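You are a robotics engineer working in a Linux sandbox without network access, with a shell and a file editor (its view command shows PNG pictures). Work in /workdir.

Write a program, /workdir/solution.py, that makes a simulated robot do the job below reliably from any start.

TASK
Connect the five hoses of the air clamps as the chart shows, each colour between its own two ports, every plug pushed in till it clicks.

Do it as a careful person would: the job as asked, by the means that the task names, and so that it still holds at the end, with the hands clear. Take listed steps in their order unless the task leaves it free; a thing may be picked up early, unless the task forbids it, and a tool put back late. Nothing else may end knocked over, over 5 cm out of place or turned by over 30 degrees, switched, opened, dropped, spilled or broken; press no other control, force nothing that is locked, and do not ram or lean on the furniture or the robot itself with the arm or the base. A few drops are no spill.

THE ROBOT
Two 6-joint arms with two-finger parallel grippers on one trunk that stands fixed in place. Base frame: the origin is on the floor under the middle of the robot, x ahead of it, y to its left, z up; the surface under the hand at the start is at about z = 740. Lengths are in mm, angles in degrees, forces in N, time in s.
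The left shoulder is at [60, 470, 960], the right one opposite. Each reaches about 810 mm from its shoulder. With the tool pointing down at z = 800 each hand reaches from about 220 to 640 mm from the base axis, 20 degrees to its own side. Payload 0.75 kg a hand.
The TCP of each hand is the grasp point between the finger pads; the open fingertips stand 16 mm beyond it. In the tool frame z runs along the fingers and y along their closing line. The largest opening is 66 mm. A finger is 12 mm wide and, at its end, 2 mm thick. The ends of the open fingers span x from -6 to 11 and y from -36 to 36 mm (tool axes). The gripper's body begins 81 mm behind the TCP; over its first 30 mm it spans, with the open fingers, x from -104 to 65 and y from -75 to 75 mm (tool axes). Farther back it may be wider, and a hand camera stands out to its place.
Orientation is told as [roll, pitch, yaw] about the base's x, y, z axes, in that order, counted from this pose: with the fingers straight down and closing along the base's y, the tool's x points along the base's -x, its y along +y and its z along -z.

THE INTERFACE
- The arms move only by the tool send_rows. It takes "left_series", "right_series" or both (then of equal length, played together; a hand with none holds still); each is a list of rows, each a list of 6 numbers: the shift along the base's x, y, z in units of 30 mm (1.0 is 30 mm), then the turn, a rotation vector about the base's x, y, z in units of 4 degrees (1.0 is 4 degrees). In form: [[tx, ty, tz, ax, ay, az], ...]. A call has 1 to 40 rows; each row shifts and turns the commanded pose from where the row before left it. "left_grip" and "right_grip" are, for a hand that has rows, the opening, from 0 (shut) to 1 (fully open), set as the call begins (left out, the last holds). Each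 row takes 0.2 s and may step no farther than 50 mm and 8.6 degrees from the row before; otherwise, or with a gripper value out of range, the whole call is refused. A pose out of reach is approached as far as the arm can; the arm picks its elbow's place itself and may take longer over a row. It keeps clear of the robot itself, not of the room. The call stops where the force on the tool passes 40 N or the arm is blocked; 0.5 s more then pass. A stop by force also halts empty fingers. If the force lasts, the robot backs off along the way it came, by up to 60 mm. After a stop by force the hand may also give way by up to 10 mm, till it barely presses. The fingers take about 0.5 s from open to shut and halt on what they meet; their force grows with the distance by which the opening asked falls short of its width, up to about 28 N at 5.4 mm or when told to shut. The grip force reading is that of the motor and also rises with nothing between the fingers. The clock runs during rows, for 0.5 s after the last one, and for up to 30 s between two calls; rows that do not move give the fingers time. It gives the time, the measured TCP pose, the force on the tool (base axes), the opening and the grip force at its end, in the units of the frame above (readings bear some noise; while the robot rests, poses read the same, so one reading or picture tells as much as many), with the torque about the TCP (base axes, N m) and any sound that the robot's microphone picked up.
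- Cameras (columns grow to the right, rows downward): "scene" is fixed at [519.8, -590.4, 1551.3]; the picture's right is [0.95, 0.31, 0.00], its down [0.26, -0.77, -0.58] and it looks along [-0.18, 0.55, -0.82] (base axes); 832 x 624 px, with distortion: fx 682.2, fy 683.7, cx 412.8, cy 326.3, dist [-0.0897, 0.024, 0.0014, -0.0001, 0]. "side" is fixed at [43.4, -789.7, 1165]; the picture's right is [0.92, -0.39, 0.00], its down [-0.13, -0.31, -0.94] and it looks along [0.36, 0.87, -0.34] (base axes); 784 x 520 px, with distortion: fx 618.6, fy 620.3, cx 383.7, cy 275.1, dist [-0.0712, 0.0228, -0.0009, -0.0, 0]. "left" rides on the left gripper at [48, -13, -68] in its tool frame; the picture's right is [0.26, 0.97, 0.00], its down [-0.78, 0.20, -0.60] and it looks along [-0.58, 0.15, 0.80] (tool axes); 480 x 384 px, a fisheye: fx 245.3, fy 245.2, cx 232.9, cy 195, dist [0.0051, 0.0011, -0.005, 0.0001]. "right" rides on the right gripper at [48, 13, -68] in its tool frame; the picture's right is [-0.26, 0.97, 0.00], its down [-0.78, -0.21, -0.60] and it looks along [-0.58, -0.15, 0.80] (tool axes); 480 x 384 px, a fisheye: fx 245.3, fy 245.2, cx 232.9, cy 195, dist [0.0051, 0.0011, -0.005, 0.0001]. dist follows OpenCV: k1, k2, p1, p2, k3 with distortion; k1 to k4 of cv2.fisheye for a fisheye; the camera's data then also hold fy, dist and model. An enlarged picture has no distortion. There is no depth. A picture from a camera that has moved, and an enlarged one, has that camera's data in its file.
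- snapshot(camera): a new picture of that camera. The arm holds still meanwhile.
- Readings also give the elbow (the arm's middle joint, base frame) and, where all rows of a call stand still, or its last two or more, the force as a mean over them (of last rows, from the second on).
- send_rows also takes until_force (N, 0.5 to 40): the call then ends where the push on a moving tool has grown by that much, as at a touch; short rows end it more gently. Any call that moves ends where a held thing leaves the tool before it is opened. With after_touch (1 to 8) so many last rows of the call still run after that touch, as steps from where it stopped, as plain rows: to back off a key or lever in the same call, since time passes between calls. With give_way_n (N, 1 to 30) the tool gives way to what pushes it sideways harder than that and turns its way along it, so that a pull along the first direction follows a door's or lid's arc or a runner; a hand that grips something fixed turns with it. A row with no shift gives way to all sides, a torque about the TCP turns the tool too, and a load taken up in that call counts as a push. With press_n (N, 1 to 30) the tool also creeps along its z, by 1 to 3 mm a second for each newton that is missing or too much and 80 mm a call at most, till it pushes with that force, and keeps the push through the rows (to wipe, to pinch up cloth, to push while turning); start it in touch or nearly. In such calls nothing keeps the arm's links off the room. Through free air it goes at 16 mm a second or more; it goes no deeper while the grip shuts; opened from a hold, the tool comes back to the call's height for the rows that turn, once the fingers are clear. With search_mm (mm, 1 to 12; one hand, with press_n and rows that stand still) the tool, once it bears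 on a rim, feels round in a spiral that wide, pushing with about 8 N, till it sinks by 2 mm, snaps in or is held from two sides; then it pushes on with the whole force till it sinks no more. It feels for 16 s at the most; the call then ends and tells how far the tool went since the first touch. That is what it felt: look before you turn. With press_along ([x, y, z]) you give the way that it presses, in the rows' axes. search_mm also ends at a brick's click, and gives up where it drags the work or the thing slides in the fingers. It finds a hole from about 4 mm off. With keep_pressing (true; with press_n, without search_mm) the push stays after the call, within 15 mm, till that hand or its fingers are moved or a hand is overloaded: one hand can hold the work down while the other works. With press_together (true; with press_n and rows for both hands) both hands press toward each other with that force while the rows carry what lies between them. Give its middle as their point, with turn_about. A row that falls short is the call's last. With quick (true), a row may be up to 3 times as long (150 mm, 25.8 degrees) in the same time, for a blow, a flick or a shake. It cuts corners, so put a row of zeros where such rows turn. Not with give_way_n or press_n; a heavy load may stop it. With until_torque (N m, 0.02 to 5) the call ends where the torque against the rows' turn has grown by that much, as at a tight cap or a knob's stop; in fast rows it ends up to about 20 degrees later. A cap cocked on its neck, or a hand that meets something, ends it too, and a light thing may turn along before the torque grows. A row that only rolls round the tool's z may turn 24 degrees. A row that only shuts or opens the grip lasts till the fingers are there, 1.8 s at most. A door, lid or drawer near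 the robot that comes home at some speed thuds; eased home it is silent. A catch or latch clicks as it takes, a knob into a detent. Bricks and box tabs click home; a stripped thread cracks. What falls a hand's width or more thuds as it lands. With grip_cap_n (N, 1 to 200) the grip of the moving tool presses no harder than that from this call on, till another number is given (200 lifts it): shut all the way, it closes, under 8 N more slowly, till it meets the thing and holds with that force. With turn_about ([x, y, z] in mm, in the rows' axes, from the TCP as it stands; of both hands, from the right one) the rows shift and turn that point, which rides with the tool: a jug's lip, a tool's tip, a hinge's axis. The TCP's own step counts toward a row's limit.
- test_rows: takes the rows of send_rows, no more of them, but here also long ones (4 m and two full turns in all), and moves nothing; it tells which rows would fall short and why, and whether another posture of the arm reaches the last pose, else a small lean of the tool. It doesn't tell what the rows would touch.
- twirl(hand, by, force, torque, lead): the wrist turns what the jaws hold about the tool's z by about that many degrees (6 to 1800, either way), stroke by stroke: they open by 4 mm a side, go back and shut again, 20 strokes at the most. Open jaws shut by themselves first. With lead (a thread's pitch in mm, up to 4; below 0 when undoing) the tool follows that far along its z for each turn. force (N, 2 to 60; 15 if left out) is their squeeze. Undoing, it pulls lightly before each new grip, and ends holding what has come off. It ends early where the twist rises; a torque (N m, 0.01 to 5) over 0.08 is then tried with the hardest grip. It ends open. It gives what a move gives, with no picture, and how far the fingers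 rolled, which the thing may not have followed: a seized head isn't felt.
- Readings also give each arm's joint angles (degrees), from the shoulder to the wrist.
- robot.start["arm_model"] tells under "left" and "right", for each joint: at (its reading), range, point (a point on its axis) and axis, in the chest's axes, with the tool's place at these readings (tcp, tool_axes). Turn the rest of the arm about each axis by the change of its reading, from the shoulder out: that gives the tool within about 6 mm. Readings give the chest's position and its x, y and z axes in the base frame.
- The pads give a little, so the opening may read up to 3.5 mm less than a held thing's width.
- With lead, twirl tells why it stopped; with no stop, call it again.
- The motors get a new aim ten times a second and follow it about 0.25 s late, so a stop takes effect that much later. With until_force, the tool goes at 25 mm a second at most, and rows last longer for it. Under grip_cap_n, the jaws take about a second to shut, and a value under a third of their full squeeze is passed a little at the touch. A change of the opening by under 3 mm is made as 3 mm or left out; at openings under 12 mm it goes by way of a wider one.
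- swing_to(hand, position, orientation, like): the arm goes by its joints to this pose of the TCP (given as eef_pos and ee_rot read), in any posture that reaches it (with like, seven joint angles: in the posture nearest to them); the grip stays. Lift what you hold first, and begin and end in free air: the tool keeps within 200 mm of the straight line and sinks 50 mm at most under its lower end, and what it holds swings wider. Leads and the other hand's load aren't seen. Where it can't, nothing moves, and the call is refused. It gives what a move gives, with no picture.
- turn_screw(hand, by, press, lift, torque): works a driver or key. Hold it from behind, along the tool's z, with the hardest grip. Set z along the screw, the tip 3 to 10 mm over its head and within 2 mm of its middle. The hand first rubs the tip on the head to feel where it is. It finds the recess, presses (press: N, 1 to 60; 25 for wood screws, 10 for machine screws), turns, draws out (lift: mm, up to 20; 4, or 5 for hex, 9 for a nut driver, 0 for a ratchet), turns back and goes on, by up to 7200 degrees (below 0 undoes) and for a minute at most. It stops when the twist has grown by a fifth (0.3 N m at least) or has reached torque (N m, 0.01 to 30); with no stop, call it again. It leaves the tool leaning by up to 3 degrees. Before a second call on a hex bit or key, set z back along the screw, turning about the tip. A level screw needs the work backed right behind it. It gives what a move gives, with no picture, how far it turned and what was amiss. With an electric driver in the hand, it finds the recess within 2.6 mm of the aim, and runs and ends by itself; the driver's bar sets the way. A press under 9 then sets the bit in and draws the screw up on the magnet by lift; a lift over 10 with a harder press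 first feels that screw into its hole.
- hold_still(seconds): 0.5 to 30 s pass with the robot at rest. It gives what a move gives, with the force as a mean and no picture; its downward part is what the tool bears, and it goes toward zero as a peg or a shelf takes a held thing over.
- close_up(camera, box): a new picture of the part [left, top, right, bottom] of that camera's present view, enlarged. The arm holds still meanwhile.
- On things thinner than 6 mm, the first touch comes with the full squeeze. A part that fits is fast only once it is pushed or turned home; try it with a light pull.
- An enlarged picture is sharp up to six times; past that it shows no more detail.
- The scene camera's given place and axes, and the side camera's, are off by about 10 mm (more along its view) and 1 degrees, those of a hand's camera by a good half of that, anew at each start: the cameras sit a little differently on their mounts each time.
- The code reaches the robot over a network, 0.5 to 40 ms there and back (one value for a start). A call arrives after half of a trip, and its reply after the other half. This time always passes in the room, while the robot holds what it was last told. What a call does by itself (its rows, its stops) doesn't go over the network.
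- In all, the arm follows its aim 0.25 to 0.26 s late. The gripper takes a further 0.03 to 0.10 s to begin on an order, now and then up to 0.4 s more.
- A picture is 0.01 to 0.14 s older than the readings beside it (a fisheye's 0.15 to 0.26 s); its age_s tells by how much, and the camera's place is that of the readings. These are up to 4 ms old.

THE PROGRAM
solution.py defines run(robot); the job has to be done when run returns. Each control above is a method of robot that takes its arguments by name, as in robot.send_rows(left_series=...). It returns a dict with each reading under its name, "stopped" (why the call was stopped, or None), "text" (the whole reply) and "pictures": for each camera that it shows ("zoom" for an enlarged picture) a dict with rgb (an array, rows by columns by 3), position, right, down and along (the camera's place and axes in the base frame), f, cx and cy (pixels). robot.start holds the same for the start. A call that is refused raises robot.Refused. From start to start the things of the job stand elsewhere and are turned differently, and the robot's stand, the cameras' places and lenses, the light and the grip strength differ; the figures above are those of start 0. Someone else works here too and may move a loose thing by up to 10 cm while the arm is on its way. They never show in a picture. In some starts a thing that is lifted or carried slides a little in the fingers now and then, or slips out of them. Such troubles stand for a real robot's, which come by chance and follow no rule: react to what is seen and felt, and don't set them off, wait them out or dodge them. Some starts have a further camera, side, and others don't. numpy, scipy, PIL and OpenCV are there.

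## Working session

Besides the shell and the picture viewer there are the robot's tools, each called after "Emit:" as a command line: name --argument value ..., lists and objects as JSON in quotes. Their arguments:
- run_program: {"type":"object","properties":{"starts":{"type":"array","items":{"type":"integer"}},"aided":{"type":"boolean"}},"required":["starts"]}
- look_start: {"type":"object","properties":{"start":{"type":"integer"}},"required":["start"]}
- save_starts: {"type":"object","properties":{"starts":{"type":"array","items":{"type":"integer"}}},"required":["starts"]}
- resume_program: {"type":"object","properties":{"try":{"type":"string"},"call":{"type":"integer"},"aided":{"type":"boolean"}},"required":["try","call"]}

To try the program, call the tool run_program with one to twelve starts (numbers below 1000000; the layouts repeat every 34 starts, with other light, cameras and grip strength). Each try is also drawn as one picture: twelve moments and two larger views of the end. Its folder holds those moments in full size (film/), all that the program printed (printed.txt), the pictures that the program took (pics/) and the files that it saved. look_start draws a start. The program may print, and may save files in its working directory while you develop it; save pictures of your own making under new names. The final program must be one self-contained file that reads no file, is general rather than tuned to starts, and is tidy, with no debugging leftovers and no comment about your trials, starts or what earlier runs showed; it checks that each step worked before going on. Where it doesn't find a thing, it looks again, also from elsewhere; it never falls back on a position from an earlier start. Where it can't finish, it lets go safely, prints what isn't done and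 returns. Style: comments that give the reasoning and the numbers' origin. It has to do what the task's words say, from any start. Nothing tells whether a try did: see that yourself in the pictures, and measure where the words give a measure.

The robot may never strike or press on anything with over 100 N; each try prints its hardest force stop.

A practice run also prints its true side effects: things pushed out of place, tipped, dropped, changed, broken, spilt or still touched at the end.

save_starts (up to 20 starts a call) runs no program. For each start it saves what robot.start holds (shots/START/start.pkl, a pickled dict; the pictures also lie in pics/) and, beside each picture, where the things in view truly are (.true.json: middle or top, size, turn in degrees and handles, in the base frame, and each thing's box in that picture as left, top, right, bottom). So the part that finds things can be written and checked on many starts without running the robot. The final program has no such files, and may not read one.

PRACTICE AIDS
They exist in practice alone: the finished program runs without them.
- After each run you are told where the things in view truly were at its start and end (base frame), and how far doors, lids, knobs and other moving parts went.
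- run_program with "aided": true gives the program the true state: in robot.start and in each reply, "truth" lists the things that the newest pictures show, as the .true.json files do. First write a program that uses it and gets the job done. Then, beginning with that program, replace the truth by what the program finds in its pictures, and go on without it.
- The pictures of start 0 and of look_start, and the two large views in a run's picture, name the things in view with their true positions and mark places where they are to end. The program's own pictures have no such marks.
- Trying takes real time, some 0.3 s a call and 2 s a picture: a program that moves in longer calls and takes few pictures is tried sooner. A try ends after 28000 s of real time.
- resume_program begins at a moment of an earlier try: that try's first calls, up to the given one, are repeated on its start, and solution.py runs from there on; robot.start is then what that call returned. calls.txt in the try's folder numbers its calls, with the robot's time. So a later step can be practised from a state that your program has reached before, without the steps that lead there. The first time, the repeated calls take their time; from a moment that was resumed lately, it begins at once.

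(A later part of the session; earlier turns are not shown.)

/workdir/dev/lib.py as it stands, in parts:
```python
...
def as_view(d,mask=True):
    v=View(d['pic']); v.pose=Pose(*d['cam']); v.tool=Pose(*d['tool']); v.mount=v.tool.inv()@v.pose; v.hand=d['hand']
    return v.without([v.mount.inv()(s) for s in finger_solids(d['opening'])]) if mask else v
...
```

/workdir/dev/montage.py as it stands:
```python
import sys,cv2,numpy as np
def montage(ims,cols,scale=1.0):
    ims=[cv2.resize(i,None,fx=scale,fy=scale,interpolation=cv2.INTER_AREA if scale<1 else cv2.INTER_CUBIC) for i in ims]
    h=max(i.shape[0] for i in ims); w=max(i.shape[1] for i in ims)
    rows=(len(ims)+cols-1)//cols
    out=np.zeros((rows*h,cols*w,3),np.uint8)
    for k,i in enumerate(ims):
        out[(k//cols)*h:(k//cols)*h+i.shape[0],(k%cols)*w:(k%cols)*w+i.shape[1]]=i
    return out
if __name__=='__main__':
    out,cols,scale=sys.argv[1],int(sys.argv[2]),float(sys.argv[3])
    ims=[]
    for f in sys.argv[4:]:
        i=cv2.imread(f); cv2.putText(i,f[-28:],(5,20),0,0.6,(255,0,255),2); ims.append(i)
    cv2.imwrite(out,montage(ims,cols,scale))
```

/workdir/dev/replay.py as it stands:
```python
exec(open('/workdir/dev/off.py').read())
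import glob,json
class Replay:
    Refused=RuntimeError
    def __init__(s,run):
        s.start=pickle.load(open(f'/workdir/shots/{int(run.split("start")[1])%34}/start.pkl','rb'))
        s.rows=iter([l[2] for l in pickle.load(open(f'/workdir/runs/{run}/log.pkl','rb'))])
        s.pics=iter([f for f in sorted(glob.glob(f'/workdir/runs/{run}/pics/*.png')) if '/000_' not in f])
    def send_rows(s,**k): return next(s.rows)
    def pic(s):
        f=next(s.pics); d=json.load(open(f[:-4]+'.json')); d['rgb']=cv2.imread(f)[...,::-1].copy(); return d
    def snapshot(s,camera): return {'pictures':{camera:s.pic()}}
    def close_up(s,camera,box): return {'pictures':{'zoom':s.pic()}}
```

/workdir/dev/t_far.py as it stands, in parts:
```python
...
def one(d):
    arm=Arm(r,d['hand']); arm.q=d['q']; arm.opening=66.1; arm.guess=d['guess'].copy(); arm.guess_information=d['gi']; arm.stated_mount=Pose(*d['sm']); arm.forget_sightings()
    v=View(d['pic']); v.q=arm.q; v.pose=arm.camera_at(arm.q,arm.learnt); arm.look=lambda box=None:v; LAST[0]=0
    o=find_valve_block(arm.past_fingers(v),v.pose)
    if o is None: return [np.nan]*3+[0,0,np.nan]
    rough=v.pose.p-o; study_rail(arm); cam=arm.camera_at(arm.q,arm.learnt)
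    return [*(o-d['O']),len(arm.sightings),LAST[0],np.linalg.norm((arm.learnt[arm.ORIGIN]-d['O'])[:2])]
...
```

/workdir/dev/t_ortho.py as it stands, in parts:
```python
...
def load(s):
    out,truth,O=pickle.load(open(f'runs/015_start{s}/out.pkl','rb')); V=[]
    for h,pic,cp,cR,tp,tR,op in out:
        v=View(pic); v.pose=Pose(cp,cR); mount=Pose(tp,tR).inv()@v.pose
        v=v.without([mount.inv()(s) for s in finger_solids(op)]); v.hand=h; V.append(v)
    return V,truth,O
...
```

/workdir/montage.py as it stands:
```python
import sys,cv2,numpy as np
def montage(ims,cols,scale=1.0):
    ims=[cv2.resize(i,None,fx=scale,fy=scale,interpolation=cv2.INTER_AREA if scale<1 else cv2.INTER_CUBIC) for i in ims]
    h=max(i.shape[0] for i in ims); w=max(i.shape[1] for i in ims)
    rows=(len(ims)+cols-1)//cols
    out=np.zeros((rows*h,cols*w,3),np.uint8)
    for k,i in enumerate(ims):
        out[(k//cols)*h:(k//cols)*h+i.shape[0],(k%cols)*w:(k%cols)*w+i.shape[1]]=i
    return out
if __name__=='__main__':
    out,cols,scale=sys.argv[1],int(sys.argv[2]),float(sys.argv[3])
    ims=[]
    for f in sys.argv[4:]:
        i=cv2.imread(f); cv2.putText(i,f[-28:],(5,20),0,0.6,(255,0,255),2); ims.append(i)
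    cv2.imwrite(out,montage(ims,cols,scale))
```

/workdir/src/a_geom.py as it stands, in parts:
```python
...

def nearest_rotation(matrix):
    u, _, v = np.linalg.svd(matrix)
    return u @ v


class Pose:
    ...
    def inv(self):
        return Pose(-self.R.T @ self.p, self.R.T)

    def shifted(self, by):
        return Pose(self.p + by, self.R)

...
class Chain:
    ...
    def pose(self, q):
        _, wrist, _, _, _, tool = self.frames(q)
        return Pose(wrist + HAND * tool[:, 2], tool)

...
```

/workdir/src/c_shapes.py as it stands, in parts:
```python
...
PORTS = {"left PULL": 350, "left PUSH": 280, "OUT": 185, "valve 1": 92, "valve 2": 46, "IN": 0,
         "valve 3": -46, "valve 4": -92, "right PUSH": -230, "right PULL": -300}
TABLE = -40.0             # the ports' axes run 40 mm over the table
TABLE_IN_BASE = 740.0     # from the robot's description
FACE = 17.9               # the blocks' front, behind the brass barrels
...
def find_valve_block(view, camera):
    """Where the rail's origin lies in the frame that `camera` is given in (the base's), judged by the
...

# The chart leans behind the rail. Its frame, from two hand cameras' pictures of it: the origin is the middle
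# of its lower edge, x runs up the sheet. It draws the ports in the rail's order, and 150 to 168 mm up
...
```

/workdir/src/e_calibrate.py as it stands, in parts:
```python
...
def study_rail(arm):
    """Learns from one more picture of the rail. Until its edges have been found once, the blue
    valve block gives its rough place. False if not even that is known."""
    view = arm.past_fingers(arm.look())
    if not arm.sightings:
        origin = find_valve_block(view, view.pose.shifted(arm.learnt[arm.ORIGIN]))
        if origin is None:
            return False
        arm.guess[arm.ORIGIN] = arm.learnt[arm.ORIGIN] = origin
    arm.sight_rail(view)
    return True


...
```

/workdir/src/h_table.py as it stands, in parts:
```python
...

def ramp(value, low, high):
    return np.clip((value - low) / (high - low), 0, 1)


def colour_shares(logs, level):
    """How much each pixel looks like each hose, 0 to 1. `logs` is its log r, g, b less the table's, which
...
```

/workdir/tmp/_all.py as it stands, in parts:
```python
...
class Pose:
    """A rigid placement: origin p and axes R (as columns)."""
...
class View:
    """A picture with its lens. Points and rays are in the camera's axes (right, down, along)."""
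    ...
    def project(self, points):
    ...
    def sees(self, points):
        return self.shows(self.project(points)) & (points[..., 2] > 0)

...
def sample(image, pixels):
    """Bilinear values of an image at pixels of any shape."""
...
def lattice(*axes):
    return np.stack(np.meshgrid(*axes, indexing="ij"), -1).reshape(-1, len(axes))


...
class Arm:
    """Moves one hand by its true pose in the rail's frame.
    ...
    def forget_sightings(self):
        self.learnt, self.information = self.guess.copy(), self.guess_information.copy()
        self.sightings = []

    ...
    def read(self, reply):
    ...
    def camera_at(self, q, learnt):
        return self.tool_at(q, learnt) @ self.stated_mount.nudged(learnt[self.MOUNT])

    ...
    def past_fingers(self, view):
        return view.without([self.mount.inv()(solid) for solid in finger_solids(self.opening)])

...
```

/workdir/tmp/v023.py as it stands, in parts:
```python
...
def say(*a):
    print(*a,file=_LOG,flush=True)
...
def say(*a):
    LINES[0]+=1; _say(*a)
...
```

```bash
cd /workdir && cat src/k_job.py; cat dev/x9.py dev/proxy.py dev/strip.py
```

```text
# ------------------------------------------------------------------ the job

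class Job:
    def __init__(self, robot):
        self.arms = [Arm(robot, hand) for hand in ("right", "left")]
        self.ends = {}            # each colour's ports (their y), in the order of work: from left to right
        self.filled = set()       # the ports that hold a plug,
        self.clicked = set()      # those where it was heard to click,
        self.home = set()         # and those where it was then seen to be all the way in
        self.tried = []           # colour and place of earlier grips, which are shunned if they have to be done again
        self.table, self.surveys = None, 0

    def tries_at(self, colour, spot):
        return sum(name == colour and np.linalg.norm(place - spot.p) < 15 for name, place in self.tried)

    def earlier_ports(self, colour):
        """The ports of the hoses that are connected before this one."""
        return [port for ports in self.ends.values() if ports[0] > self.ends[colour][0] for port in ports]

    def left_limit(self, colour, end):
        """How far left a plug may lie when it is taken up. Each finished loop lies on the loose hoses,
        and a plug carried back over a loop that its hose runs under would hook the two together.
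        The table lets a right plug be drawn no farther than leaves the left one at y = -25."""
        own, other = self.ends[colour]
        legs = [port for port in self.earlier_ports(colour) if port > own]
        return LEFT_END if end or other in self.filled or not legs else max(min(legs) - 25, -25)

    def place_cost(self, colour, end, y):
        """A plug is best laid before its own port, and not where another hose will hang over it."""
        beside = np.abs(y[:, None] - np.array(self.earlier_ports(colour))).min(1, initial=np.inf)
        return (((y - self.ends[colour][end]) / 120) ** 2 + np.maximum(y - self.left_limit(colour, end) + 8, 0) / 6
                + 3 * ramp(beside, 40, 20))

    def use(self, arm):
        """Makes room for an arm, which is about to change what lies on the table."""
        self.table = None
        for other in self.arms:
            if other is not arm:
                park(other)

    def survey(self):
        """Each hand looks down on the near and the far part of its half of the table, each time from a little
        elsewhere. The hand that is nearer the middle goes first, to make room for the other."""
        self.surveys += 1
        aside, views = (0, 30, -30)[self.surveys % 3], []
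        for arm in sorted(self.arms, key=lambda arm: arm.side * arm.tool.p[1]):
            for x, y, pitch in ((-200, 160, -8), (-100, 280, 8)):
                arm.move(viewpoint(arm, (x, arm.side * (y + aside), TABLE), 360, tool_axes(0, pitch), 9),
                         step=45, grip=66.1, still=1)
                views.append(arm.past_fingers(arm.look()))
        return Map(views)

    def drag(self, hose, end):
        colour, boxes = hose.colour, obstacles(self.filled)
        plan = plan_drag(self.arms, self.table, hose, end, boxes, lambda y: self.place_cost(colour, end, y),
                         lambda spot: 4 * self.tries_at(colour, spot))
        if plan is None:
            raise Trouble(f"the {colour} hose cannot be reached")
        arm = plan.arm
        say("DRAG", colour, end, arm.hand, "plug" if plan.by_plug else "hose", plan.spot.p[:2], "->", plan.goal.p[:2],
            "lean", plan.lean, plan.roll, "cost %.1f" % plan.cost)
        self.use(arm)
        self.tried.append((colour, plan.spot.p))
        try:
            if plan.by_plug:
                take_plug(plan, colour, boxes)
            else:
                take_hose(plan, colour)
            carry(arm, route_over_table(arm.tool, plan.spot, plan.goal, plan.roll, 40 if plan.by_plug else 25),
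                  holds_plug if plan.by_plug else holds_hose)
        finally:
            let_go(arm)

    def connect(self, plan, colour, end):
        arm, port, boxes, table = plan.arm, self.ends[colour][end], obstacles(self.filled), self.table
        say("CONNECT", colour, port, arm.hand, plan.spot.p[:2], round(heading(plan.spot)), "pitch", plan.pitch, "lean", plan.lean,
            "cost %.1f" % plan.cost)
        self.use(arm)
        self.tried.append((colour, plan.spot.p))
        try:
            held = take_plug(plan, colour, boxes)
            _, roll = best_roll(arm, held, port, boxes)
            route = route_to_port(held, arm.tool, end, port, roll)
            carry(arm, route, holds_plug)
            clicks = arm.clicks
            if not plug_in(arm, colour, held, port, roll, boxes):
                # A plug that lay on another hose sits askew in the fingers, so it goes back to a clear place.
                shift = clear_shift(arm, table, colour, route[0], boxes)
                arm.move(route[-1], step=15)
                arm.move(*route[:1:-1], route[1].shifted(shift), route[0].shifted(shift), step=25)
                raise Trouble(f"the {colour} plug did not go in")
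        finally:
            let_go(arm)
        if arm.clicks > clicks:
            self.filled.add(port)
            self.clicked.add(port)
        else:
            self.secure([port])

    def work_on(self, colour, end, only_lay_out=False):
        """Connects one end, or just lays its plug where it can be taken up later, off the rail. Every attempt
        begins with a new survey, so whatever has slipped or been moved is found where it now lies."""
        port = self.ends[colour][end]
        for _ in range(4 if only_lay_out else 10):
            if port in self.filled:
                return
            try:
                self.table = self.table or self.survey()
                hose = Hose(self.table, colour, self.ends[colour], self.filled)
                plug = hose.plugs[end]
                watch(self, self.table, hose, end)
                x, y = hose.line[-end] if plug is None else plug([-14, 0, 0])[:2]
                in_place = y < self.left_limit(colour, end) + 20
                if only_lay_out and in_place and x < -45:
                    return
                plan = None
                if not only_lay_out and in_place and plug is not None and self.tries_at(colour, plug @ Pose([-18, 0, 0])) < 2:
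                    plan = plan_connection(self.arms, plug, end, port, obstacles(self.filled))
                if plan:
                    self.connect(plan, colour, end)
                else:
                    self.drag(hose, end)
            except Trouble as trouble:
                self.table = None
                print(f"Looking again: {trouble}.")
                say("TROUBLE", trouble)

    def gaps(self, ports):
        """Looks down on neighbouring ports and tells by how much each one's plug is short of home.
        What does not seem home gets a second look from elsewhere."""
        gaps = dict.fromkeys(ports, np.inf)
        for distance, yaw in ((190, 0), (170, 15)):
            arm, pose = max(((arm, viewpoint(arm, (-15, np.mean(ports), 0), distance, tool_axes(-arm.side * yaw, pitch), 12))
                             for arm in self.arms for pitch in (20, 30)), key=lambda option: option[0].ease(option[1]))
            self.use(arm)
            arm.move(pose, grip=66.1)
            view = arm.past_fingers(arm.look())
            arm.sight_rail(view)
            gaps = {port: min(gaps[port], gap_in_port(view, colour, port))
                    for colour, own in self.ends.items() for port in own if port in ports}
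            say("GAPS", arm.hand, gaps)
            if max(gaps.values()) <= HOME:
                break
        return gaps

    def push_again(self, port, gap, rank):
        """Takes a new grip on a plug that is in its port and pushes it home, with the best arm or the next best."""
        held, boxes = tool_on(lying((-18, 0), 0, 0), 20, 0, STRADDLE).inv(), obstacles(self.filled - {port})
        options = sorted(((cost + leverage_cost(arm, port), roll, arm) for arm in self.arms
                          for cost, roll in [best_roll(arm, held, port, boxes)] if cost < 50), key=lambda option: option[0])
        if not options:
            return
        _, roll, arm = options[rank % len(options)]
        say("AGAIN", port, arm.hand, roll)
        self.use(arm)
        tool, clicks = tool_for(held, (NIPPLE - gap, port, 0), 0, roll), arm.clicks
        arm.move(tool.shifted([-40, 0, 120]), tool.shifted([-10, 0, 50]), grip=STRADDLE)
        arm.sight_rail(arm.past_fingers(arm.look()))
        try:
            close_on(arm, tool, 200)
            push_home(arm, held, np.array([0, port, 0]), roll)
        finally:
            let_go(arm)
        if arm.clicks > clicks:
            self.clicked.add(port)

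    def secure(self, ports):
        """Sees what these ports hold, and pushes a plug that has not clicked or has come loose until it is home."""
        for attempt in range(5):
            gaps = self.gaps(ports)
            empty = {port for port in ports if gaps[port] == np.inf}
            self.filled = (self.filled | set(ports)) - empty
            self.clicked -= empty
            self.home = (self.home - set(ports)) | {port for port in ports if port in self.clicked and gaps[port] <= HOME}
            loose = set(ports) - empty - self.home
            if not loose or attempt == 4:
                return
            for port in loose:
                self.push_again(port, gaps[port], attempt // 2)

    def do(self):
        for arm in self.arms:
            self.use(arm)
            calibrate(arm)
        self.ends = read_chart(self.arms[::-1])
        say("CHART", self.ends)
        # Hoses are easiest to shift before any loop lies on them. The first one is taken up straight away.
        for colour in list(self.ends)[:0:-1]:
            self.work_on(colour, 0, only_lay_out=True)
        ports = list(PORTS.values())
        for _ in range(4):
            for colour, (left, _) in self.ends.items():
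                self.work_on(colour, 0)
                if left in self.filled:
                    self.work_on(colour, 1)
            # A tug on one hose can undo another's connection, so in the end all are checked by sight.
            for pair in zip(ports[::2], ports[1::2]):
                self.secure(pair)
            if len(self.home) == len(ports):
                return


def run(robot):
    job = Job(robot)
    try:
        job.do()
    except (Trouble, robot.Refused) as trouble:
        print(f"Stopped: {trouble}.")
    for arm in job.arms:
        park(arm)
    missing = [name for name, port in PORTS.items() if port not in job.home]
    print(f"Not done: no plug is known to be home in {', '.join(missing)}." if missing else "All five hoses are connected.")
DATA=[]; MAPS=[]
_look=Arm.look
def _logged_look(a,box=None):
    v=_look(a,box); r=a.robot.last
    if len(a.sightings)>=4: DATA.append(dict(hand=a.hand,pic=r['pictures']['zoom' if box else a.hand],cam=(v.pose.p,v.pose.R),tool=(a.tool.p,a.tool.R),opening=a.opening,truth=r.get('truth'),line=LINES[0],O=a.learnt[a.ORIGIN].copy(),box=box))
    return v
Arm.look=_logged_look
LINES=[0]; _say=say
def say(*a):
    LINES[0]+=1; _say(*a)
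def _pix(m,p): return (int(round((m.seen.shape[0]-1-(p[1]-m.low[1])))),int(round((m.seen.shape[1]-1-(p[0]-m.low[0])))))
def watch(job,m,hose,end):
    im=np.ascontiguousarray(np.clip(np.exp(m.logs)*[110,130,100]-10,0,255).astype('u1')[...,::-1].transpose(1,0,2)[::-1,::-1])
    for p in hose.line[::2]: cv2.circle(im,_pix(m,p),1,(0,0,0),-1)
    for k,q in enumerate(hose.plugs):
        if q is not None: cv2.arrowedLine(im,_pix(m,q([-32,0,0])),_pix(m,q([14,0,0])),(255,0,255) if k==end else (0,0,0),1,cv2.LINE_AA)
    cv2.putText(im,f'{len(MAPS)} {hose.colour} {end}',(5,270),0,.9,(255,255,255),2); MAPS.append(im)
    say('MAP',len(MAPS)-1,hose.colour,end,[None if q is None else q.p[:2].round().tolist() for q in hose.plugs],'calls',len(job.arms[0].robot.log))
def experiment(robot):
    t=time.time()
    try: _run(robot)
    finally:
        print('maps',len(MAPS),'real %.0f'%(time.time()-t))
        pickle.dump(DATA,open('data.pkl','wb')); robot.log=[l for l in robot.log if l[0]=='send_rows']
        for k,im in enumerate(MAPS): cv2.imwrite(f'map{k:02d}.jpg',im)


# ======== development only ========
import pickle, time, traceback, os
np.set_printoptions(precision=2,suppress=True,linewidth=200)
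class Proxy:
    def __init__(s,robot):
        s._r=robot; s.start=robot.start; s.Refused=robot.Refused; s.log=[('start',{},robot.start)]; s.last=robot.start; s.truth=robot.start.get('truth')
    def __getattr__(s,name):
        f=getattr(s._r,name)
        def call(**kw):
            r=f(**kw); s.log.append((name,kw,r)); s.last=r
            if r.get('truth'): s.truth=r['truth']
            return r
        return call
    def save(s):
        pickle.dump(s.log,open('log.pkl','wb'))
_run=run
def run(robot):
    p=Proxy(robot)
    try: experiment(p)
    except Exception: print(traceback.format_exc())
    finally: p.save()
_LOG=open('dev.txt','w')
def say(*a):
    print(*a,file=_LOG,flush=True)
def brief(r,h):
    out=f"F{np.array(r[h+'_wrist_force'])} M{np.array(r[h+'_moment'])} o{r[h+'_opening']}"
    for l in r['text'].split('\n'):
        if not l.startswith(('t:','left','right','chest')): out+=' ## '+l
    return out
def true_origin(robot):
    c=[t for t in robot.start['truth'] if t['name']=='hose chart'][0]['centre']; return np.array([c[0]-190,c[1],780.])
def true_plugs(things,origin,colour):
    hose=[t for t in things if t['name']==colour+' air hose'][0]; out=[]
    for t in things:
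        if t['name']==colour+' hose plug':
            c=np.array(t['centre']); e=min(map(np.array,hose['corners']),key=lambda e:np.linalg.norm(e-c)); d=unit(c-e); 
            out.append(Pose(c+14*d-origin+[0,0,.5],rot_z(np.degrees(np.arctan2(d[1],d[0])))))
    return sorted(out,key=lambda p:p.p[1])
import ast,sys
src=sys.stdin.read(); drop=set()
for n in ast.walk(ast.parse(src)):
    if isinstance(n,ast.Expr) and isinstance(n.value,ast.Call) and getattr(n.value.func,'id','') in ('say','watch'): drop|=set(range(n.lineno,n.end_lineno+1))
sys.stdout.write(''.join(l for k,l in enumerate(src.splitlines(True),1) if k not in drop))
```

```bash
cd /workdir && cat dev/mk_far.py dev/t_far.py dev/t_chart3.py dev/t_chart2.py dev/t_31.py dev/off.py | cut -c1-260; ls shots | tr '\n' ' '; ls runs | tr '\n' ' '; nproc
```

```text
exec(open('/workdir/dev/replay.py').read())
from multiprocessing import Pool
def one(run):
    r=Replay(run); out=[]
    F=[f for f in sorted(glob.glob(f'/workdir/runs/{run}/pics/*.png')) if '/000_' not in f]
    def pic(f):
        d=json.load(open(f[:-4]+'.json')); d['rgb']=cv2.imread(f)[...,::-1].copy(); return d
    T=[json.load(open(f)) for f in glob.glob(f'/workdir/shots/{int(run.split("start")[1])%34}/**/*.true.json',recursive=True)]
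    c=[x for t in T for x in (t if isinstance(t,list) else t['things']) if x['name']=='hose chart'][0]['centre']; O=np.array([round((c[0]-643)/50)*50+453,round((c[1]+35)/50)*50-35,780.])
    Z=[k for k,f in enumerate(F) if 'zoom' in f][:2]
    for hand,k in zip(('right','left'),Z):
        if hand not in F[k+1]: continue
        for j in (1,2):
            d=pic(F[k+j]); z=View(pic(F[k])); arm=Arm(r,hand); arm.opening=66.1
            own=View(pic(f'/workdir/runs/{run}/pics/000_{hand}.png')).stated
            L=pickle.load(open(f'/workdir/runs/{run}/log.pkl','rb'))
            # stated mount from the reply nearest to this picture
            def tool(rep): return Pose(rep[hand+'_eef_pos'],Rotation.from_euler('xyz',rep[hand+'_ee_rot'],degrees=True).as_matrix()@DOWN)
            v=View(d); rep=min((l[2] for l in L[:40]),key=lambda rep:np.linalg.norm((tool(rep)@arm.stated_mount).minus(v.stated)))
            arm.read(rep); arm.stated_mount=arm.chain.pose(arm.q).inv()@v.stated; arm.opening=66.1
            if not arm.learn_mount(z): continue
            out.append(dict(run=run,hand=hand,j=j,pic=d,q=arm.q,O=O,guess=arm.guess,gi=arm.guess_information,sm=(arm.stated_mount.p,arm.stated_mount.R)))
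    return out
cv2.setNumThreads(1)
runs=[r[5:] for r in sorted(glob.glob('runs/019_start*')+glob.glob('runs/02[2345]_start*'))]
runs=list({r.split('start')[1]:r for r in runs}.values())
with Pool(6) as p: R=sum(p.map(one,runs),[])
print(len(R)); pickle.dump(R,open('tmp/far.pkl','wb'))
exec(open('/workdir/dev/replay.py').read())
from multiprocessing import Pool
R=pickle.load(open('tmp/far.pkl','rb')); r=Replay('024_start31')
_fe=fit_edges; LAST=[0]
def fit_edges(view,ef,pf,*a):
    fit=_fe(view,ef,pf,*a); e=ef(fit.x); LAST[0]=fit.met[e.tag=='label'].mean(); return fit
def one(d):
    arm=Arm(r,d['hand']); arm.q=d['q']; arm.opening=66.1; arm.guess=d['guess'].copy(); arm.guess_information=d['gi']; arm.stated_mount=Pose(*d['sm']); arm.forget_sightings()
    v=View(d['pic']); v.q=arm.q; v.pose=arm.camera_at(arm.q,arm.learnt); arm.look=lambda box=None:v; LAST[0]=0
    o=find_valve_block(arm.past_fingers(v),v.pose)
    if o is None: return [np.nan]*3+[0,0,np.nan]
    rough=v.pose.p-o; study_rail(arm); cam=arm.camera_at(arm.q,arm.learnt)
    return [*(o-d['O']),len(arm.sightings),LAST[0],np.linalg.norm((arm.learnt[arm.ORIGIN]-d['O'])[:2])]
cv2.setNumThreads(1)
with Pool(6) as p: A=np.array(p.map(one,R))
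for j in (1,2):
    m=np.array([d['j']==j for d in R]); a=A[m]; ok=a[:,3]>0
    print(j,len(a),'none',np.isnan(a[:,0]).sum(),'rough |err| 50/90/100',np.nanpercentile(np.abs(a[:,:3]),[50,90,100],axis=0).round().tolist(),'sighted',ok.sum(),'label met',np.sort(a[ok,4])[:6].round(2),'origin err',np.sort(a[ok,5])[-4:].round())
print([(d['run'][9:],d['hand'][0],d['j'],a[:3].round().tolist()) for d,a in zip(R,A) if not a[3] or a[5]>45][:12])
exec(open('/workdir/dev/off.py').read())
src=open('/workdir/tmp/_all.py').read(); f=src[src.index('def connections_in'):src.index('# A finger in the tool')]
exec(f.replace("    ends = {","    print('shift',ys[spots[0]]-CHART_LINES[0],''.join(list(INKS)[k][0] for k in misfit.argmin(1)),view.sees(points[:, spots]).all(0).astype(int),tint[spots].round(2)[[0,1,2,3,4,5,6,7,8,9]].tolist() if SHOW else '')\n    ends = {"
D=pickle.load(open('runs/025_start3053/data.pkl','rb')); ims=[]
for k,d in enumerate(D[-6:]):
    SHOW=False; v=as_view(d); connections_in(v)
    im=cv2.resize(np.ascontiguousarray(v.rgb[...,::-1]),None,fx=2,fy=2,interpolation=cv2.INTER_CUBIC)
    for p in v.project(v.pose.inv()(CHART(lattice([150,168],CHART_LINES,[0])))): cv2.circle(im,tuple(int(2*x+.5) for x in p),2,(255,0,255),-1)
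    ims.append(im[60:460,150:850])
cv2.imwrite('tmp/a.png',montage(ims[:2],2))
exec(open('/workdir/dev/off.py').read())
import glob,inspect
src=open('/workdir/solution.py').read(); f=src[src.index('def connections_in'):src.index('# A finger in the tool')]
exec(f.replace("    misfit =","    sc=np.linalg.norm(tint[np.searchsorted(ys, CHART_LINES + np.arange(-25, 25.1, 0.5)[:, None])], axis=-1).sum(1); k=sc.argmax(); INFO[:]=[ys[spots[0]]-CHART_LINES[0], round(sc[np.abs(np.arange(len(sc))-k)>20].max()/sc[k],2)]\n 
INFO=[]; out=[]
for r in sorted(glob.glob('runs/02[23]_start*')):
    D=pickle.load(open(r+'/data.pkl','rb'))
    d=[d for d in D if d['line']==0][-1]
    e=connections_in(as_view(d)); out.append((r.split('start')[1],e==ENDS,float(INFO[0]),float(INFO[1])))
print(out)
exec(open('/workdir/dev/replay.py').read())
_f=find_valve_block
def find_valve_block(v,c):
    o=_f(v,c); print(' block',o); return o
_fe=fit_edges; ims=[]
def fit_edges(view,ef,pf,*a):
    fit=_fe(view,ef,pf,*a); e=ef(fit.x)
    if (e.tag=='label').any():
        print('  fit',a[0].round(1),fit.x.round(1),'met',fit.met[e.tag!='foot'].sum(),'label %.2f of %d'%(fit.met[e.tag=='label'].mean(),(e.tag=='label').sum()))
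        im=cv2.resize(np.ascontiguousarray(view.rgb[...,::-1]),None,fx=2,fy=2,interpolation=cv2.INTER_CUBIC)
        for p,m in zip(view.project(pf(fit.x)(e.points)),fit.met): cv2.circle(im,tuple(int(2*x+.5) for x in p),1,(0,255,0) if m else (0,0,255),-1)
        ims.append(im[40:360,:700])
    else: print('  mount',fit.x.round(1),fit.met.mean().round(2))
    return fit
r=Replay(sys.argv[1]); job=Job(r)
try:
    for arm in job.arms:
        print(arm.hand); job.use(arm); calibrate(arm); print(arm.learnt.round(1))
except Exception as e: print(repr(e))
cv2.imwrite('tmp/a.png',montage(ims[-7:][:4],2))
exec(open('/workdir/dev/lib.py').read())
def say(*a): print(*a)
class Fake: pass
def offline(run):
    D=pickle.load(open(f'/workdir/runs/{run}/data.pkl','rb'))
    r=Fake(); r.start=pickle.load(open(f'/workdir/shots/{int(run.split("start")[1])%34}/start.pkl','rb'))
    arms=[Arm(r,h) for h in ('right','left')]
    for a in arms:
        d=[d for d in D if d['hand']==a.hand][-1]
        a.learnt[a.ORIGIN]=d['O']; a.learnt[a.MOUNT]=(Pose(*d['tool']).inv()@Pose(*d['cam'])).minus(a.stated_mount)
    return D,arms
def surveys(D):
    out=[]
    for i in range(len(D)-3):
        g=D[i:i+4]
        if [d['hand'] for d in g] in (['right','right','left','left'],['left','left','right','right']) and all(d['cam'][1][2,2]<-.5 and d['cam'][0][2]>280 and d['box'] is None for d in g): out.append(g)
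    return out
def pix(m,p): return (int(round((m.seen.shape[0]-1-(p[1]-m.low[1])))),int(round((m.seen.shape[1]-1-(p[0]-m.low[0])))))
def map_image(m): return np.ascontiguousarray(np.clip(np.exp(m.logs)*[110,130,100]-10,0,255).astype('u1')[...,::-1].transpose(1,0,2)[::-1,::-1])

ENDS={"red":[350,92],"blue":[280,46],"white":[185,0],"yellow":[-46,-230],"green":[-92,-300]}
0 1 10 11 12 13 14 15 16 17 18 19 2 20 21 22 23 24 25 26 27 28 29 3 30 31 32 33 4 5 6 7 8 9 002_start1 004_start0 005_start0 006_start0 007_start0 008_start0 008_start1 009_start0 009_start1 009_start2 009_start3 010_start0 011_start0 012_start0 013_start0 014_start0 015_start14 015_start15 015_start21 015_start27 015_start8 015_start9 016_start0 016_start9 017_start0 017_start9 018_start0 019_start1 019_start10 019_start11 019_start12 019_start2 019_start3 019_start4 019_start5 019_start6 019_start7 019_start8 019_start9 020_start1 021_start5 022_start13 022_start16 022_start3 022_start5 022_start6 022_start9 023_start17 023_start18 023_start19 023_start20 023_start22 023_start23 023_start24 023_start25 023_start26 023_start28 023_start29 023_start30 024_start18 024_start20 024_start23 024_start31 024_start32 024_start33 025_start1017 025_start116 025_start2034 025_start3053 025_start31 025_start65 2
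```

```bash
cd /workdir && python - <<'E'
s=open('dev/mk_far.py').read()
a=s.index("    T=[json"); b=s.index("    Z=[k for")
s=s[:a]+"""    try: c=[d for d in pickle.load(open(f'/workdir/runs/{run}/data.pkl','rb')) if d['hand']=='right'][-1]['O']
    except Exception: return []
    O=np.array([round((c[0]-453)/50)*50+453,round((c[1]+35)/50)*50-35,780.])
"""+s[b:]
s=s.replace("Pool(6)","Pool(2)")
open('dev/mk_far.py','w').write(s)
E
sed -i 's/Pool(6)/Pool(2)/' dev/t_far.py; time python dev/mk_far.py 2>&1 | tail -5; time python dev/t_far.py 2>&1 | tail
```

```text
136
1 68 none 0 rough |err| 50/90/100 [[16.0, 11.0, 0.0], [37.0, 29.0, 0.0], [51.0, 107.0, 0.0]] sighted 63 label met [0.75 0.82 0.83 0.84 0.86 0.86] origin err [ 15.  20.  28. 100.]
2 68 none 0 rough |err| 50/90/100 [[7.0, 8.0, 0.0], [15.0, 25.0, 0.0], [79.0, 49.0, 0.0]] sighted 64 label met [0.62 0.71 0.77 0.79 0.87 0.88] origin err [16. 19. 20. 23.]
[('12', 'l', 2, [77.0, -7.0, 0.0]), ('17', 'l', 1, [51.0, 9.0, 0.0]), ('17', 'l', 2, [79.0, 49.0, 0.0]), ('24', 'r', 1, [7.0, 33.0, 0.0]), ('24', 'r', 2, [67.0, 29.0, 0.0]), ('31', 'l', 1, [29.0, -29.0, 0.0]), ('1017', 'l', 1, [37.0, -29.0, 0.0]), ('2034', 'r', 2, [-9.0, -31.0, 0.0]), ('3053', 'l', 1, [37.0, -107.0, 0.0]), ('65', 'l', 1, [33.0, -29.0, 0.0])]
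real	0m25.008s
user	0m35.832s
sys	0m7.563s

real	3m30.170s
user	6m12.341s
sys	0m31.893s
```

```bash
cd /workdir && cat dev/replay.py | cut -c1-200; cat dev/lib.py | cut -c1-200; cat > dev/t_far2.py <<'E'
exec(open('/workdir/dev/replay.py').read())
R=pickle.load(open('tmp/far.pkl','rb'))
want=[('3053','l',1),('17','l',2),('24','r',2),('31','l',1),('12','l',2),('17','l',1)]
ims=[]
for w in want:
    d=[d for d in R if (d['run'][9:],d['hand'][0],d['j'])==w][0]
    ims.append(np.ascontiguousarray(d['pic']['rgb'][...,::-1]))
cv2.imwrite('tmp/a.png',montage(ims,3))
E
python dev/t_far2.py
```

```text
exec(open('/workdir/dev/off.py').read())
import glob,json
class Replay:
    Refused=RuntimeError
    def __init__(s,run):
        s.start=pickle.load(open(f'/workdir/shots/{int(run.split("start")[1])%34}/start.pkl','rb'))
        s.rows=iter([l[2] for l in pickle.load(open(f'/workdir/runs/{run}/log.pkl','rb'))])
        s.pics=iter([f for f in sorted(glob.glob(f'/workdir/runs/{run}/pics/*.png')) if '/000_' not in f])
    def send_rows(s,**k): return next(s.rows)
    def pic(s):
        f=next(s.pics); d=json.load(open(f[:-4]+'.json')); d['rgb']=cv2.imread(f)[...,::-1].copy(); return d
    def snapshot(s,camera): return {'pictures':{camera:s.pic()}}
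    def close_up(s,camera,box): return {'pictures':{'zoom':s.pic()}}
import sys,pickle,glob,os
sys.path.insert(0,'/workdir/dev')
from montage import montage
src=''.join(open(f).read() for f in sorted(glob.glob('/workdir/src/*.py')))
open('/workdir/tmp/_all.py','w').write(src)
exec(compile(src,'/workdir/tmp/_all.py','exec'))
np.set_printoptions(precision=2,suppress=True,linewidth=200)
def draw_fit(view,fit,pose,scale=2,gamma=0.7,im=None):
    if im is None: im=cv2.resize((255*(view.rgb[...,::-1]/255.)**gamma).astype('u1'),None,fx=scale,fy=scale,interpolation=cv2.INTER_CUBIC)
    if len(fit.edges):
        at,n=fit.edges.drawn(view,pose)
        for a,m in zip(at,fit.met):
            if abs(a).max()<3000: cv2.circle(im,tuple(int(v) for v in np.round(((a+.5)*scale-.5)*16)),24,(0,255,0) if m else (255,0,255),-1,cv2.LINE_AA,4)
    return im
def old_pose(r,h): return Pose(r[h+'_eef_pos'],Rotation.from_euler('xyz',r[h+'_ee_rot'],degrees=True).as_matrix()@DOWN)
def scatter(x,y,c=None,size=(330,260),title=''):
    im=np.full((size[1],size[0],3),255,'u1'); x=np.asarray(x,float);y=np.asarray(y,float)
    fx=lambda v:((v-x.min())/(np.ptp(x)+1e-9)*(size[0]-30)+15); fy=lambda v:(size[1]-20-(v-y.min())/(np.ptp(y)+1e-9)*(size[1]-40))
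    cv2.line(im,(int(fx(0)),0),(int(fx(0)),size[1]),(200,200,200)); cv2.line(im,(0,int(fy(0))),(size[0],int(fy(0))),(200,200,200))
    c=np.zeros(len(x)) if c is None else (np.asarray(c,float)-np.min(c))/(np.ptp(c)+1e-9)
    for a,b,k in zip(fx(x),fy(y),c): cv2.circle(im,(int(a),int(b)),2,(int(255*(1-k)),0,int(255*k)),-1)
    cv2.putText(im,f'{title} x {x.min():.1f}..{x.max():.1f} y {y.min():.1f}..{y.max():.1f}',(3,12),0,.42,(0,0,0))
    return im
def as_view(d,mask=True):
    v=View(d['pic']); v.pose=Pose(*d['cam']); v.tool=Pose(*d['tool']); v.mount=v.tool.inv()@v.pose; v.hand=d['hand']
    return v.without([v.mount.inv()(s) for s in finger_solids(d['opening'])]) if mask else v
def quick_ortho(V,step=1.5,z=TABLE+4,x=(50,-310),y=(580,-640)):
    xs=np.arange(x[0],x[1],-step); ys=np.arange(y[0],y[1],-step)
    P=np.stack(np.broadcast_arrays(xs[:,None],ys[None,:],z),-1); out=np.zeros(P.shape,'u1'); best=np.full(P.shape[:2],1e9)
    for v in V:
        c=v.pose.inv()(P); d=np.linalg.norm(c,axis=-1); ok=v.sees(c)&(d<best); out[ok]=sample(v.rgb,v.project(c))[ok]; best[ok]=d[ok]
    return out[...,::-1].copy()
```

View /workdir/tmp/a.png

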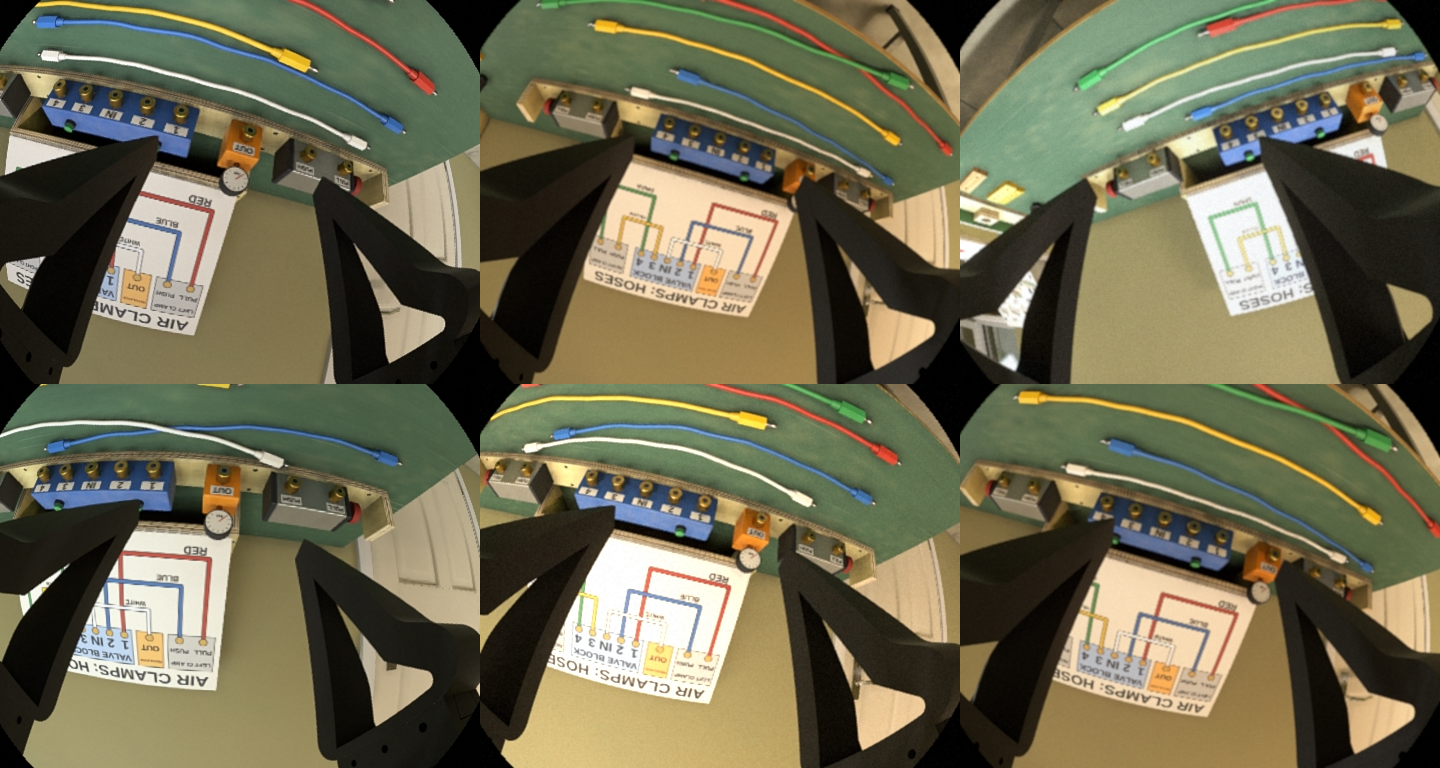

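```bash
cd /workdir && python - <<'E'
s=open('src/c_shapes.py').read()
a=s.index("def find_valve_block"); b=s.index("# The chart leans")
s=s[:a]+'''def find_rail(view, camera):
    """Roughly where the rail's origin lies in the frame that `camera` is given in (the base's), or None.
    Judged by the blue valve block, 230 mm long, and the orange regulator, 44 mm wide, with neither colour around them."""
    r, g, b = np.moveaxis(np.log(view.smooth), -1, 0)
    parts = []
    for share, middle, half, weight in ((ramp(b - r, 0, 0.5), 0, 115, 1), (ramp(r - g, 0.3, 0.55) * ramp(g - b, 0.2, 0.5), PORTS["OUT"], 22, 0.5)):
        along, beside = middle + np.linspace(5 - half, half - 5, half // 9), middle + np.array([-half - 8, half + 8])
        parts += [(share, weight, np.r_[lattice([24, 44, 64], along, [30]), lattice([FACE], along, [-18, 8])]),
                  (share, -weight, np.r_[lattice([24, 44, 64], beside, [30]), lattice([FACE], beside, [-18, 8])]),
                  (share, -weight / 2, np.r_[lattice([85], along, [30]), lattice([5], along, [TABLE])])]

    def best_of(origins):
        scores = 0
        for share, weight, points in parts:
            local = camera.inv()(origins[:, None] + points)
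            seen = view.sees(local)
            scores += weight * (sample(share, view.project(local)) * seen).sum(1) / np.maximum(seen.sum(1), 0.7 * len(points))
        return scores.max(), origins[scores.argmax()]

    # The camera may point some degrees off its reading, so the rail may seem up to 40 mm too high or too low.
    _, origin = best_of(lattice(np.arange(300, 750, 10), np.arange(-350, 350, 10), TABLE_IN_BASE - TABLE + np.arange(-40, 41, 20)))
    score, origin = best_of(origin + lattice(np.arange(-24, 25, 3), np.arange(-15, 16, 3), np.arange(-20, 21, 4)))
    say("   rough", "%.2f" % score)
    return origin if score > 0.4 else None


'''+s[b:]
open('src/c_shapes.py','w').write(s)
s=open('src/h_table.py').read()
r='''def ramp(value, low, high):
    return np.clip((value - low) / (high - low), 0, 1)


'''
s=s.replace(r,''); open('src/h_table.py','w').write(s)
s=open('src/a_geom.py').read()
s=s.replace("def nearest_rotation",r+"def nearest_rotation"); open('src/a_geom.py','w').write(s)
s=open('src/e_calibrate.py').read()
s=s.replace('''        origin = find_valve_block(view, view.pose.shifted(arm.learnt[arm.ORIGIN]))
        if origin is None:
            return False
        arm.guess[arm.ORIGIN] = arm.learnt[arm.ORIGIN] = origin
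''','''        origin = find_rail(view, view.pose.shifted(arm.learnt[arm.ORIGIN]))
        if origin is None:
            return False
        arm.learnt[arm.ORIGIN], arm.guess[arm.ORIGIN] = origin, (*origin[:2], TABLE_IN_BASE - TABLE)
''')
open('src/e_calibrate.py','w').write(s)
s=open('dev/t_far.py').read()
s=s.replace("    o=find_valve_block(arm.past_fingers(v),v.pose)\n    if o is None: return [np.nan]*3+[0,0,np.nan]\n    rough=v.pose.p-o; study_rail(arm)","    study_rail(arm); o=OR[0]\n    if o is None: return [np.nan]*3+[0,0,np.nan,SC[0],0]\n    pass")
s=s.replace("def one(d):","OR=[0]; SC=[0]; _fr=find_rail\ndef find_rail(*a):\n    OR[0]=_fr(*a); return OR[0]\ndef say(*a): SC[0]=float(a[1])\ndef one(d):")
s=s.replace("d['O'])[:2])]","d['O'])[:2]),SC[0],np.linalg.norm(cam([0,0,0])+OR[0]-v.pose.p)]")
s+="print('scores',np.sort(A[:,6])[[0,1,2,3,5,10,30,68]])\n"
open('dev/t_far.py','w').write(s)
E
time python dev/t_far.py 2>&1 | tail
```

```text
1 68 none 0 rough |err| 50/90/100 [[9.0, 12.0, 8.0], [28.0, 25.0, 20.0], [138.0, 127.0, 52.0]] sighted 63 label met [0.75 0.82 0.86 0.86 0.88 0.88] origin err [13. 14. 14. 28.]
2 68 none 0 rough |err| 50/90/100 [[17.0, 8.0, 16.0], [44.0, 25.0, 25.0], [76.0, 125.0, 44.0]] sighted 57 label met [0.6  0.73 0.76 0.76 0.79 0.79] origin err [20. 23. 25. 59.]
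[('1', 'l', 1, [10.0, -5.0, -20.0]), ('12', 'l', 2, [27.0, -15.0, 20.0]), ('2', 'r', 2, [0.0, -39.0, -4.0]), ('4', 'r', 1, [73.0, -22.0, -20.0]), ('17', 'r', 1, [5.0, -23.0, -32.0]), ('17', 'l', 2, [59.0, -2.0, 8.0]), ('19', 'r', 2, [56.0, 15.0, -28.0]), ('24', 'r', 1, [7.0, 71.0, 0.0]), ('24', 'r', 2, [73.0, 125.0, -24.0]), ('28', 'r', 2, [24.0, -35.0, -16.0]), ('31', 'l', 1, [138.0, -127.0, -52.0]), ('31', 'l', 2, [43.0, 5.0, -28.0])]
scores [0.51 0.53 0.57 0.58 0.59 0.64 0.75 0.84]
real	1m54.772s
user	3m31.197s
sys	0m10.333s
```

```bash
cd /workdir && cat > dev/t_far2.py <<'E'
exec(open('/workdir/dev/replay.py').read())
R=pickle.load(open('tmp/far.pkl','rb')); rp=Replay('024_start31')
def say(*a): print(*a)
want=[('3053','l',1),('17','l',2),('24','r',2),('31','l',1),('4','r',1),('17','r',1)]
ims=[]
for w in want:
    d=[d for d in R if (d['run'][9:],d['hand'][0],d['j'])==w][0]
    arm=Arm(rp,d['hand']); arm.q=d['q']; arm.opening=66.1; arm.guess=d['guess'].copy(); arm.guess_information=d['gi']; arm.stated_mount=Pose(*d['sm']); arm.forget_sightings()
    v=View(d['pic']); v.q=arm.q; v.pose=arm.camera_at(arm.q,arm.learnt); v=arm.past_fingers(v)
    o=find_rail(v,v.pose)
    r, g, b = np.moveaxis(np.log(v.smooth), -1, 0)
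    im=np.stack([ramp(b-r,0,.5),.3*v.open,ramp(r - g, 0.3, 0.55) * ramp(g - b, 0.2, 0.5)],-1); im=np.ascontiguousarray((255*im).astype('u1'))
    P=np.r_[lattice([FACE,70],np.linspace(-115,115,24),[30]),lattice([FACE],np.linspace(-115,115,24),[-25]),lattice([FACE,70],[163,185,207],[30,-25])]
    for p in v.project(v.pose.inv()(P+o)): cv2.circle(im,tuple(int(x+.5) for x in p),1,(255,255,255),-1)
    ims.append(im[:260])
cv2.imwrite('tmp/a.png',montage(ims,3))
E
python dev/t_far2.py
```

```text
   rough 0.96
   rough 0.53
   rough 0.60
   rough 0.57
   rough 0.80
   rough 0.78
```

View /workdir/tmp/a.png

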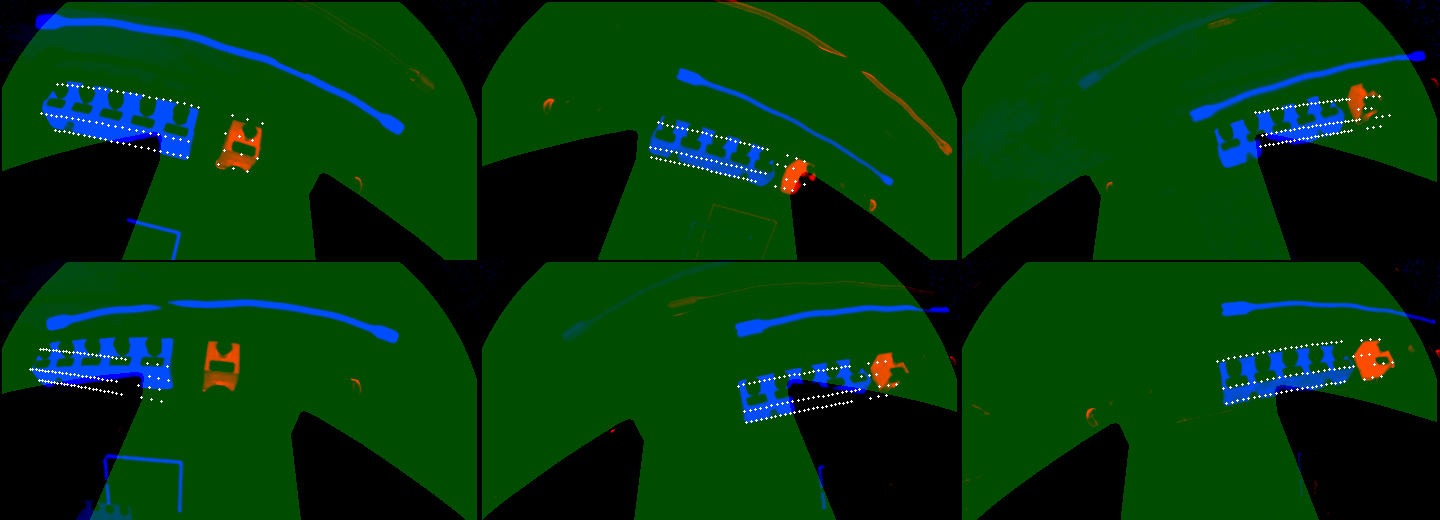

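```bash
cd /workdir && cat > dev/t_far3.py <<'E'
exec(open('/workdir/dev/off.py').read())
from scipy.optimize import minimize
V=[]
for r in sorted(glob.glob('runs/023_start*'))[:10]:
    D=pickle.load(open(r+'/data.pkl','rb'))
    V+=[as_view(d) for d in D if d['line']==0 and d['box'] is None][:6]
def shares(view):
    r, g, b = np.moveaxis(np.log(view.smooth), -1, 0)
    return [((cv2.morphologyEx(s,cv2.MORPH_CLOSE,np.ones((7,7),'u1'))-0.3)*view.open).astype('f4') for s in (ramp(b-r,0.05,.35),ramp(r - g, 0.3, 0.55) * ramp(g - b, 0.2, 0.5))]
S=[shares(v) for v in V]
def score(k,b):
    P=lattice([FACE,b[0]],np.linspace(b[1],b[2],5),[b[3],b[4]]); t=0
    for v,s in zip(V,S):
        m=np.zeros(v.open.shape,'u1'); cv2.fillConvexPoly(m,cv2.convexHull((v.project(v.pose.inv()(P))*8).astype(np.int32)),1,8,3); t+=(m*s[k]).sum()
    return t
for k,b in enumerate(([72,-115,115,-25,30],[62,163,207,-25,30])):
    b=np.array(b,float); best=score(k,b)
    for it in range(12):
        for i in range(5):
            for d in (-1,1):
                c=b.copy(); c[i]+=d*(2 if it<8 else 1); s=score(k,c)
                if s>best: best,b=s,c
    print(b,best/len(V))
E
time python dev/t_far3.py
```

```text
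[  75. -112.  113.  -18.   30.] 324.09772
[ 57. 163. 208. -19.  29.] 399.4258
real	0m2.991s
user	0m2.637s
sys	0m0.504s
```

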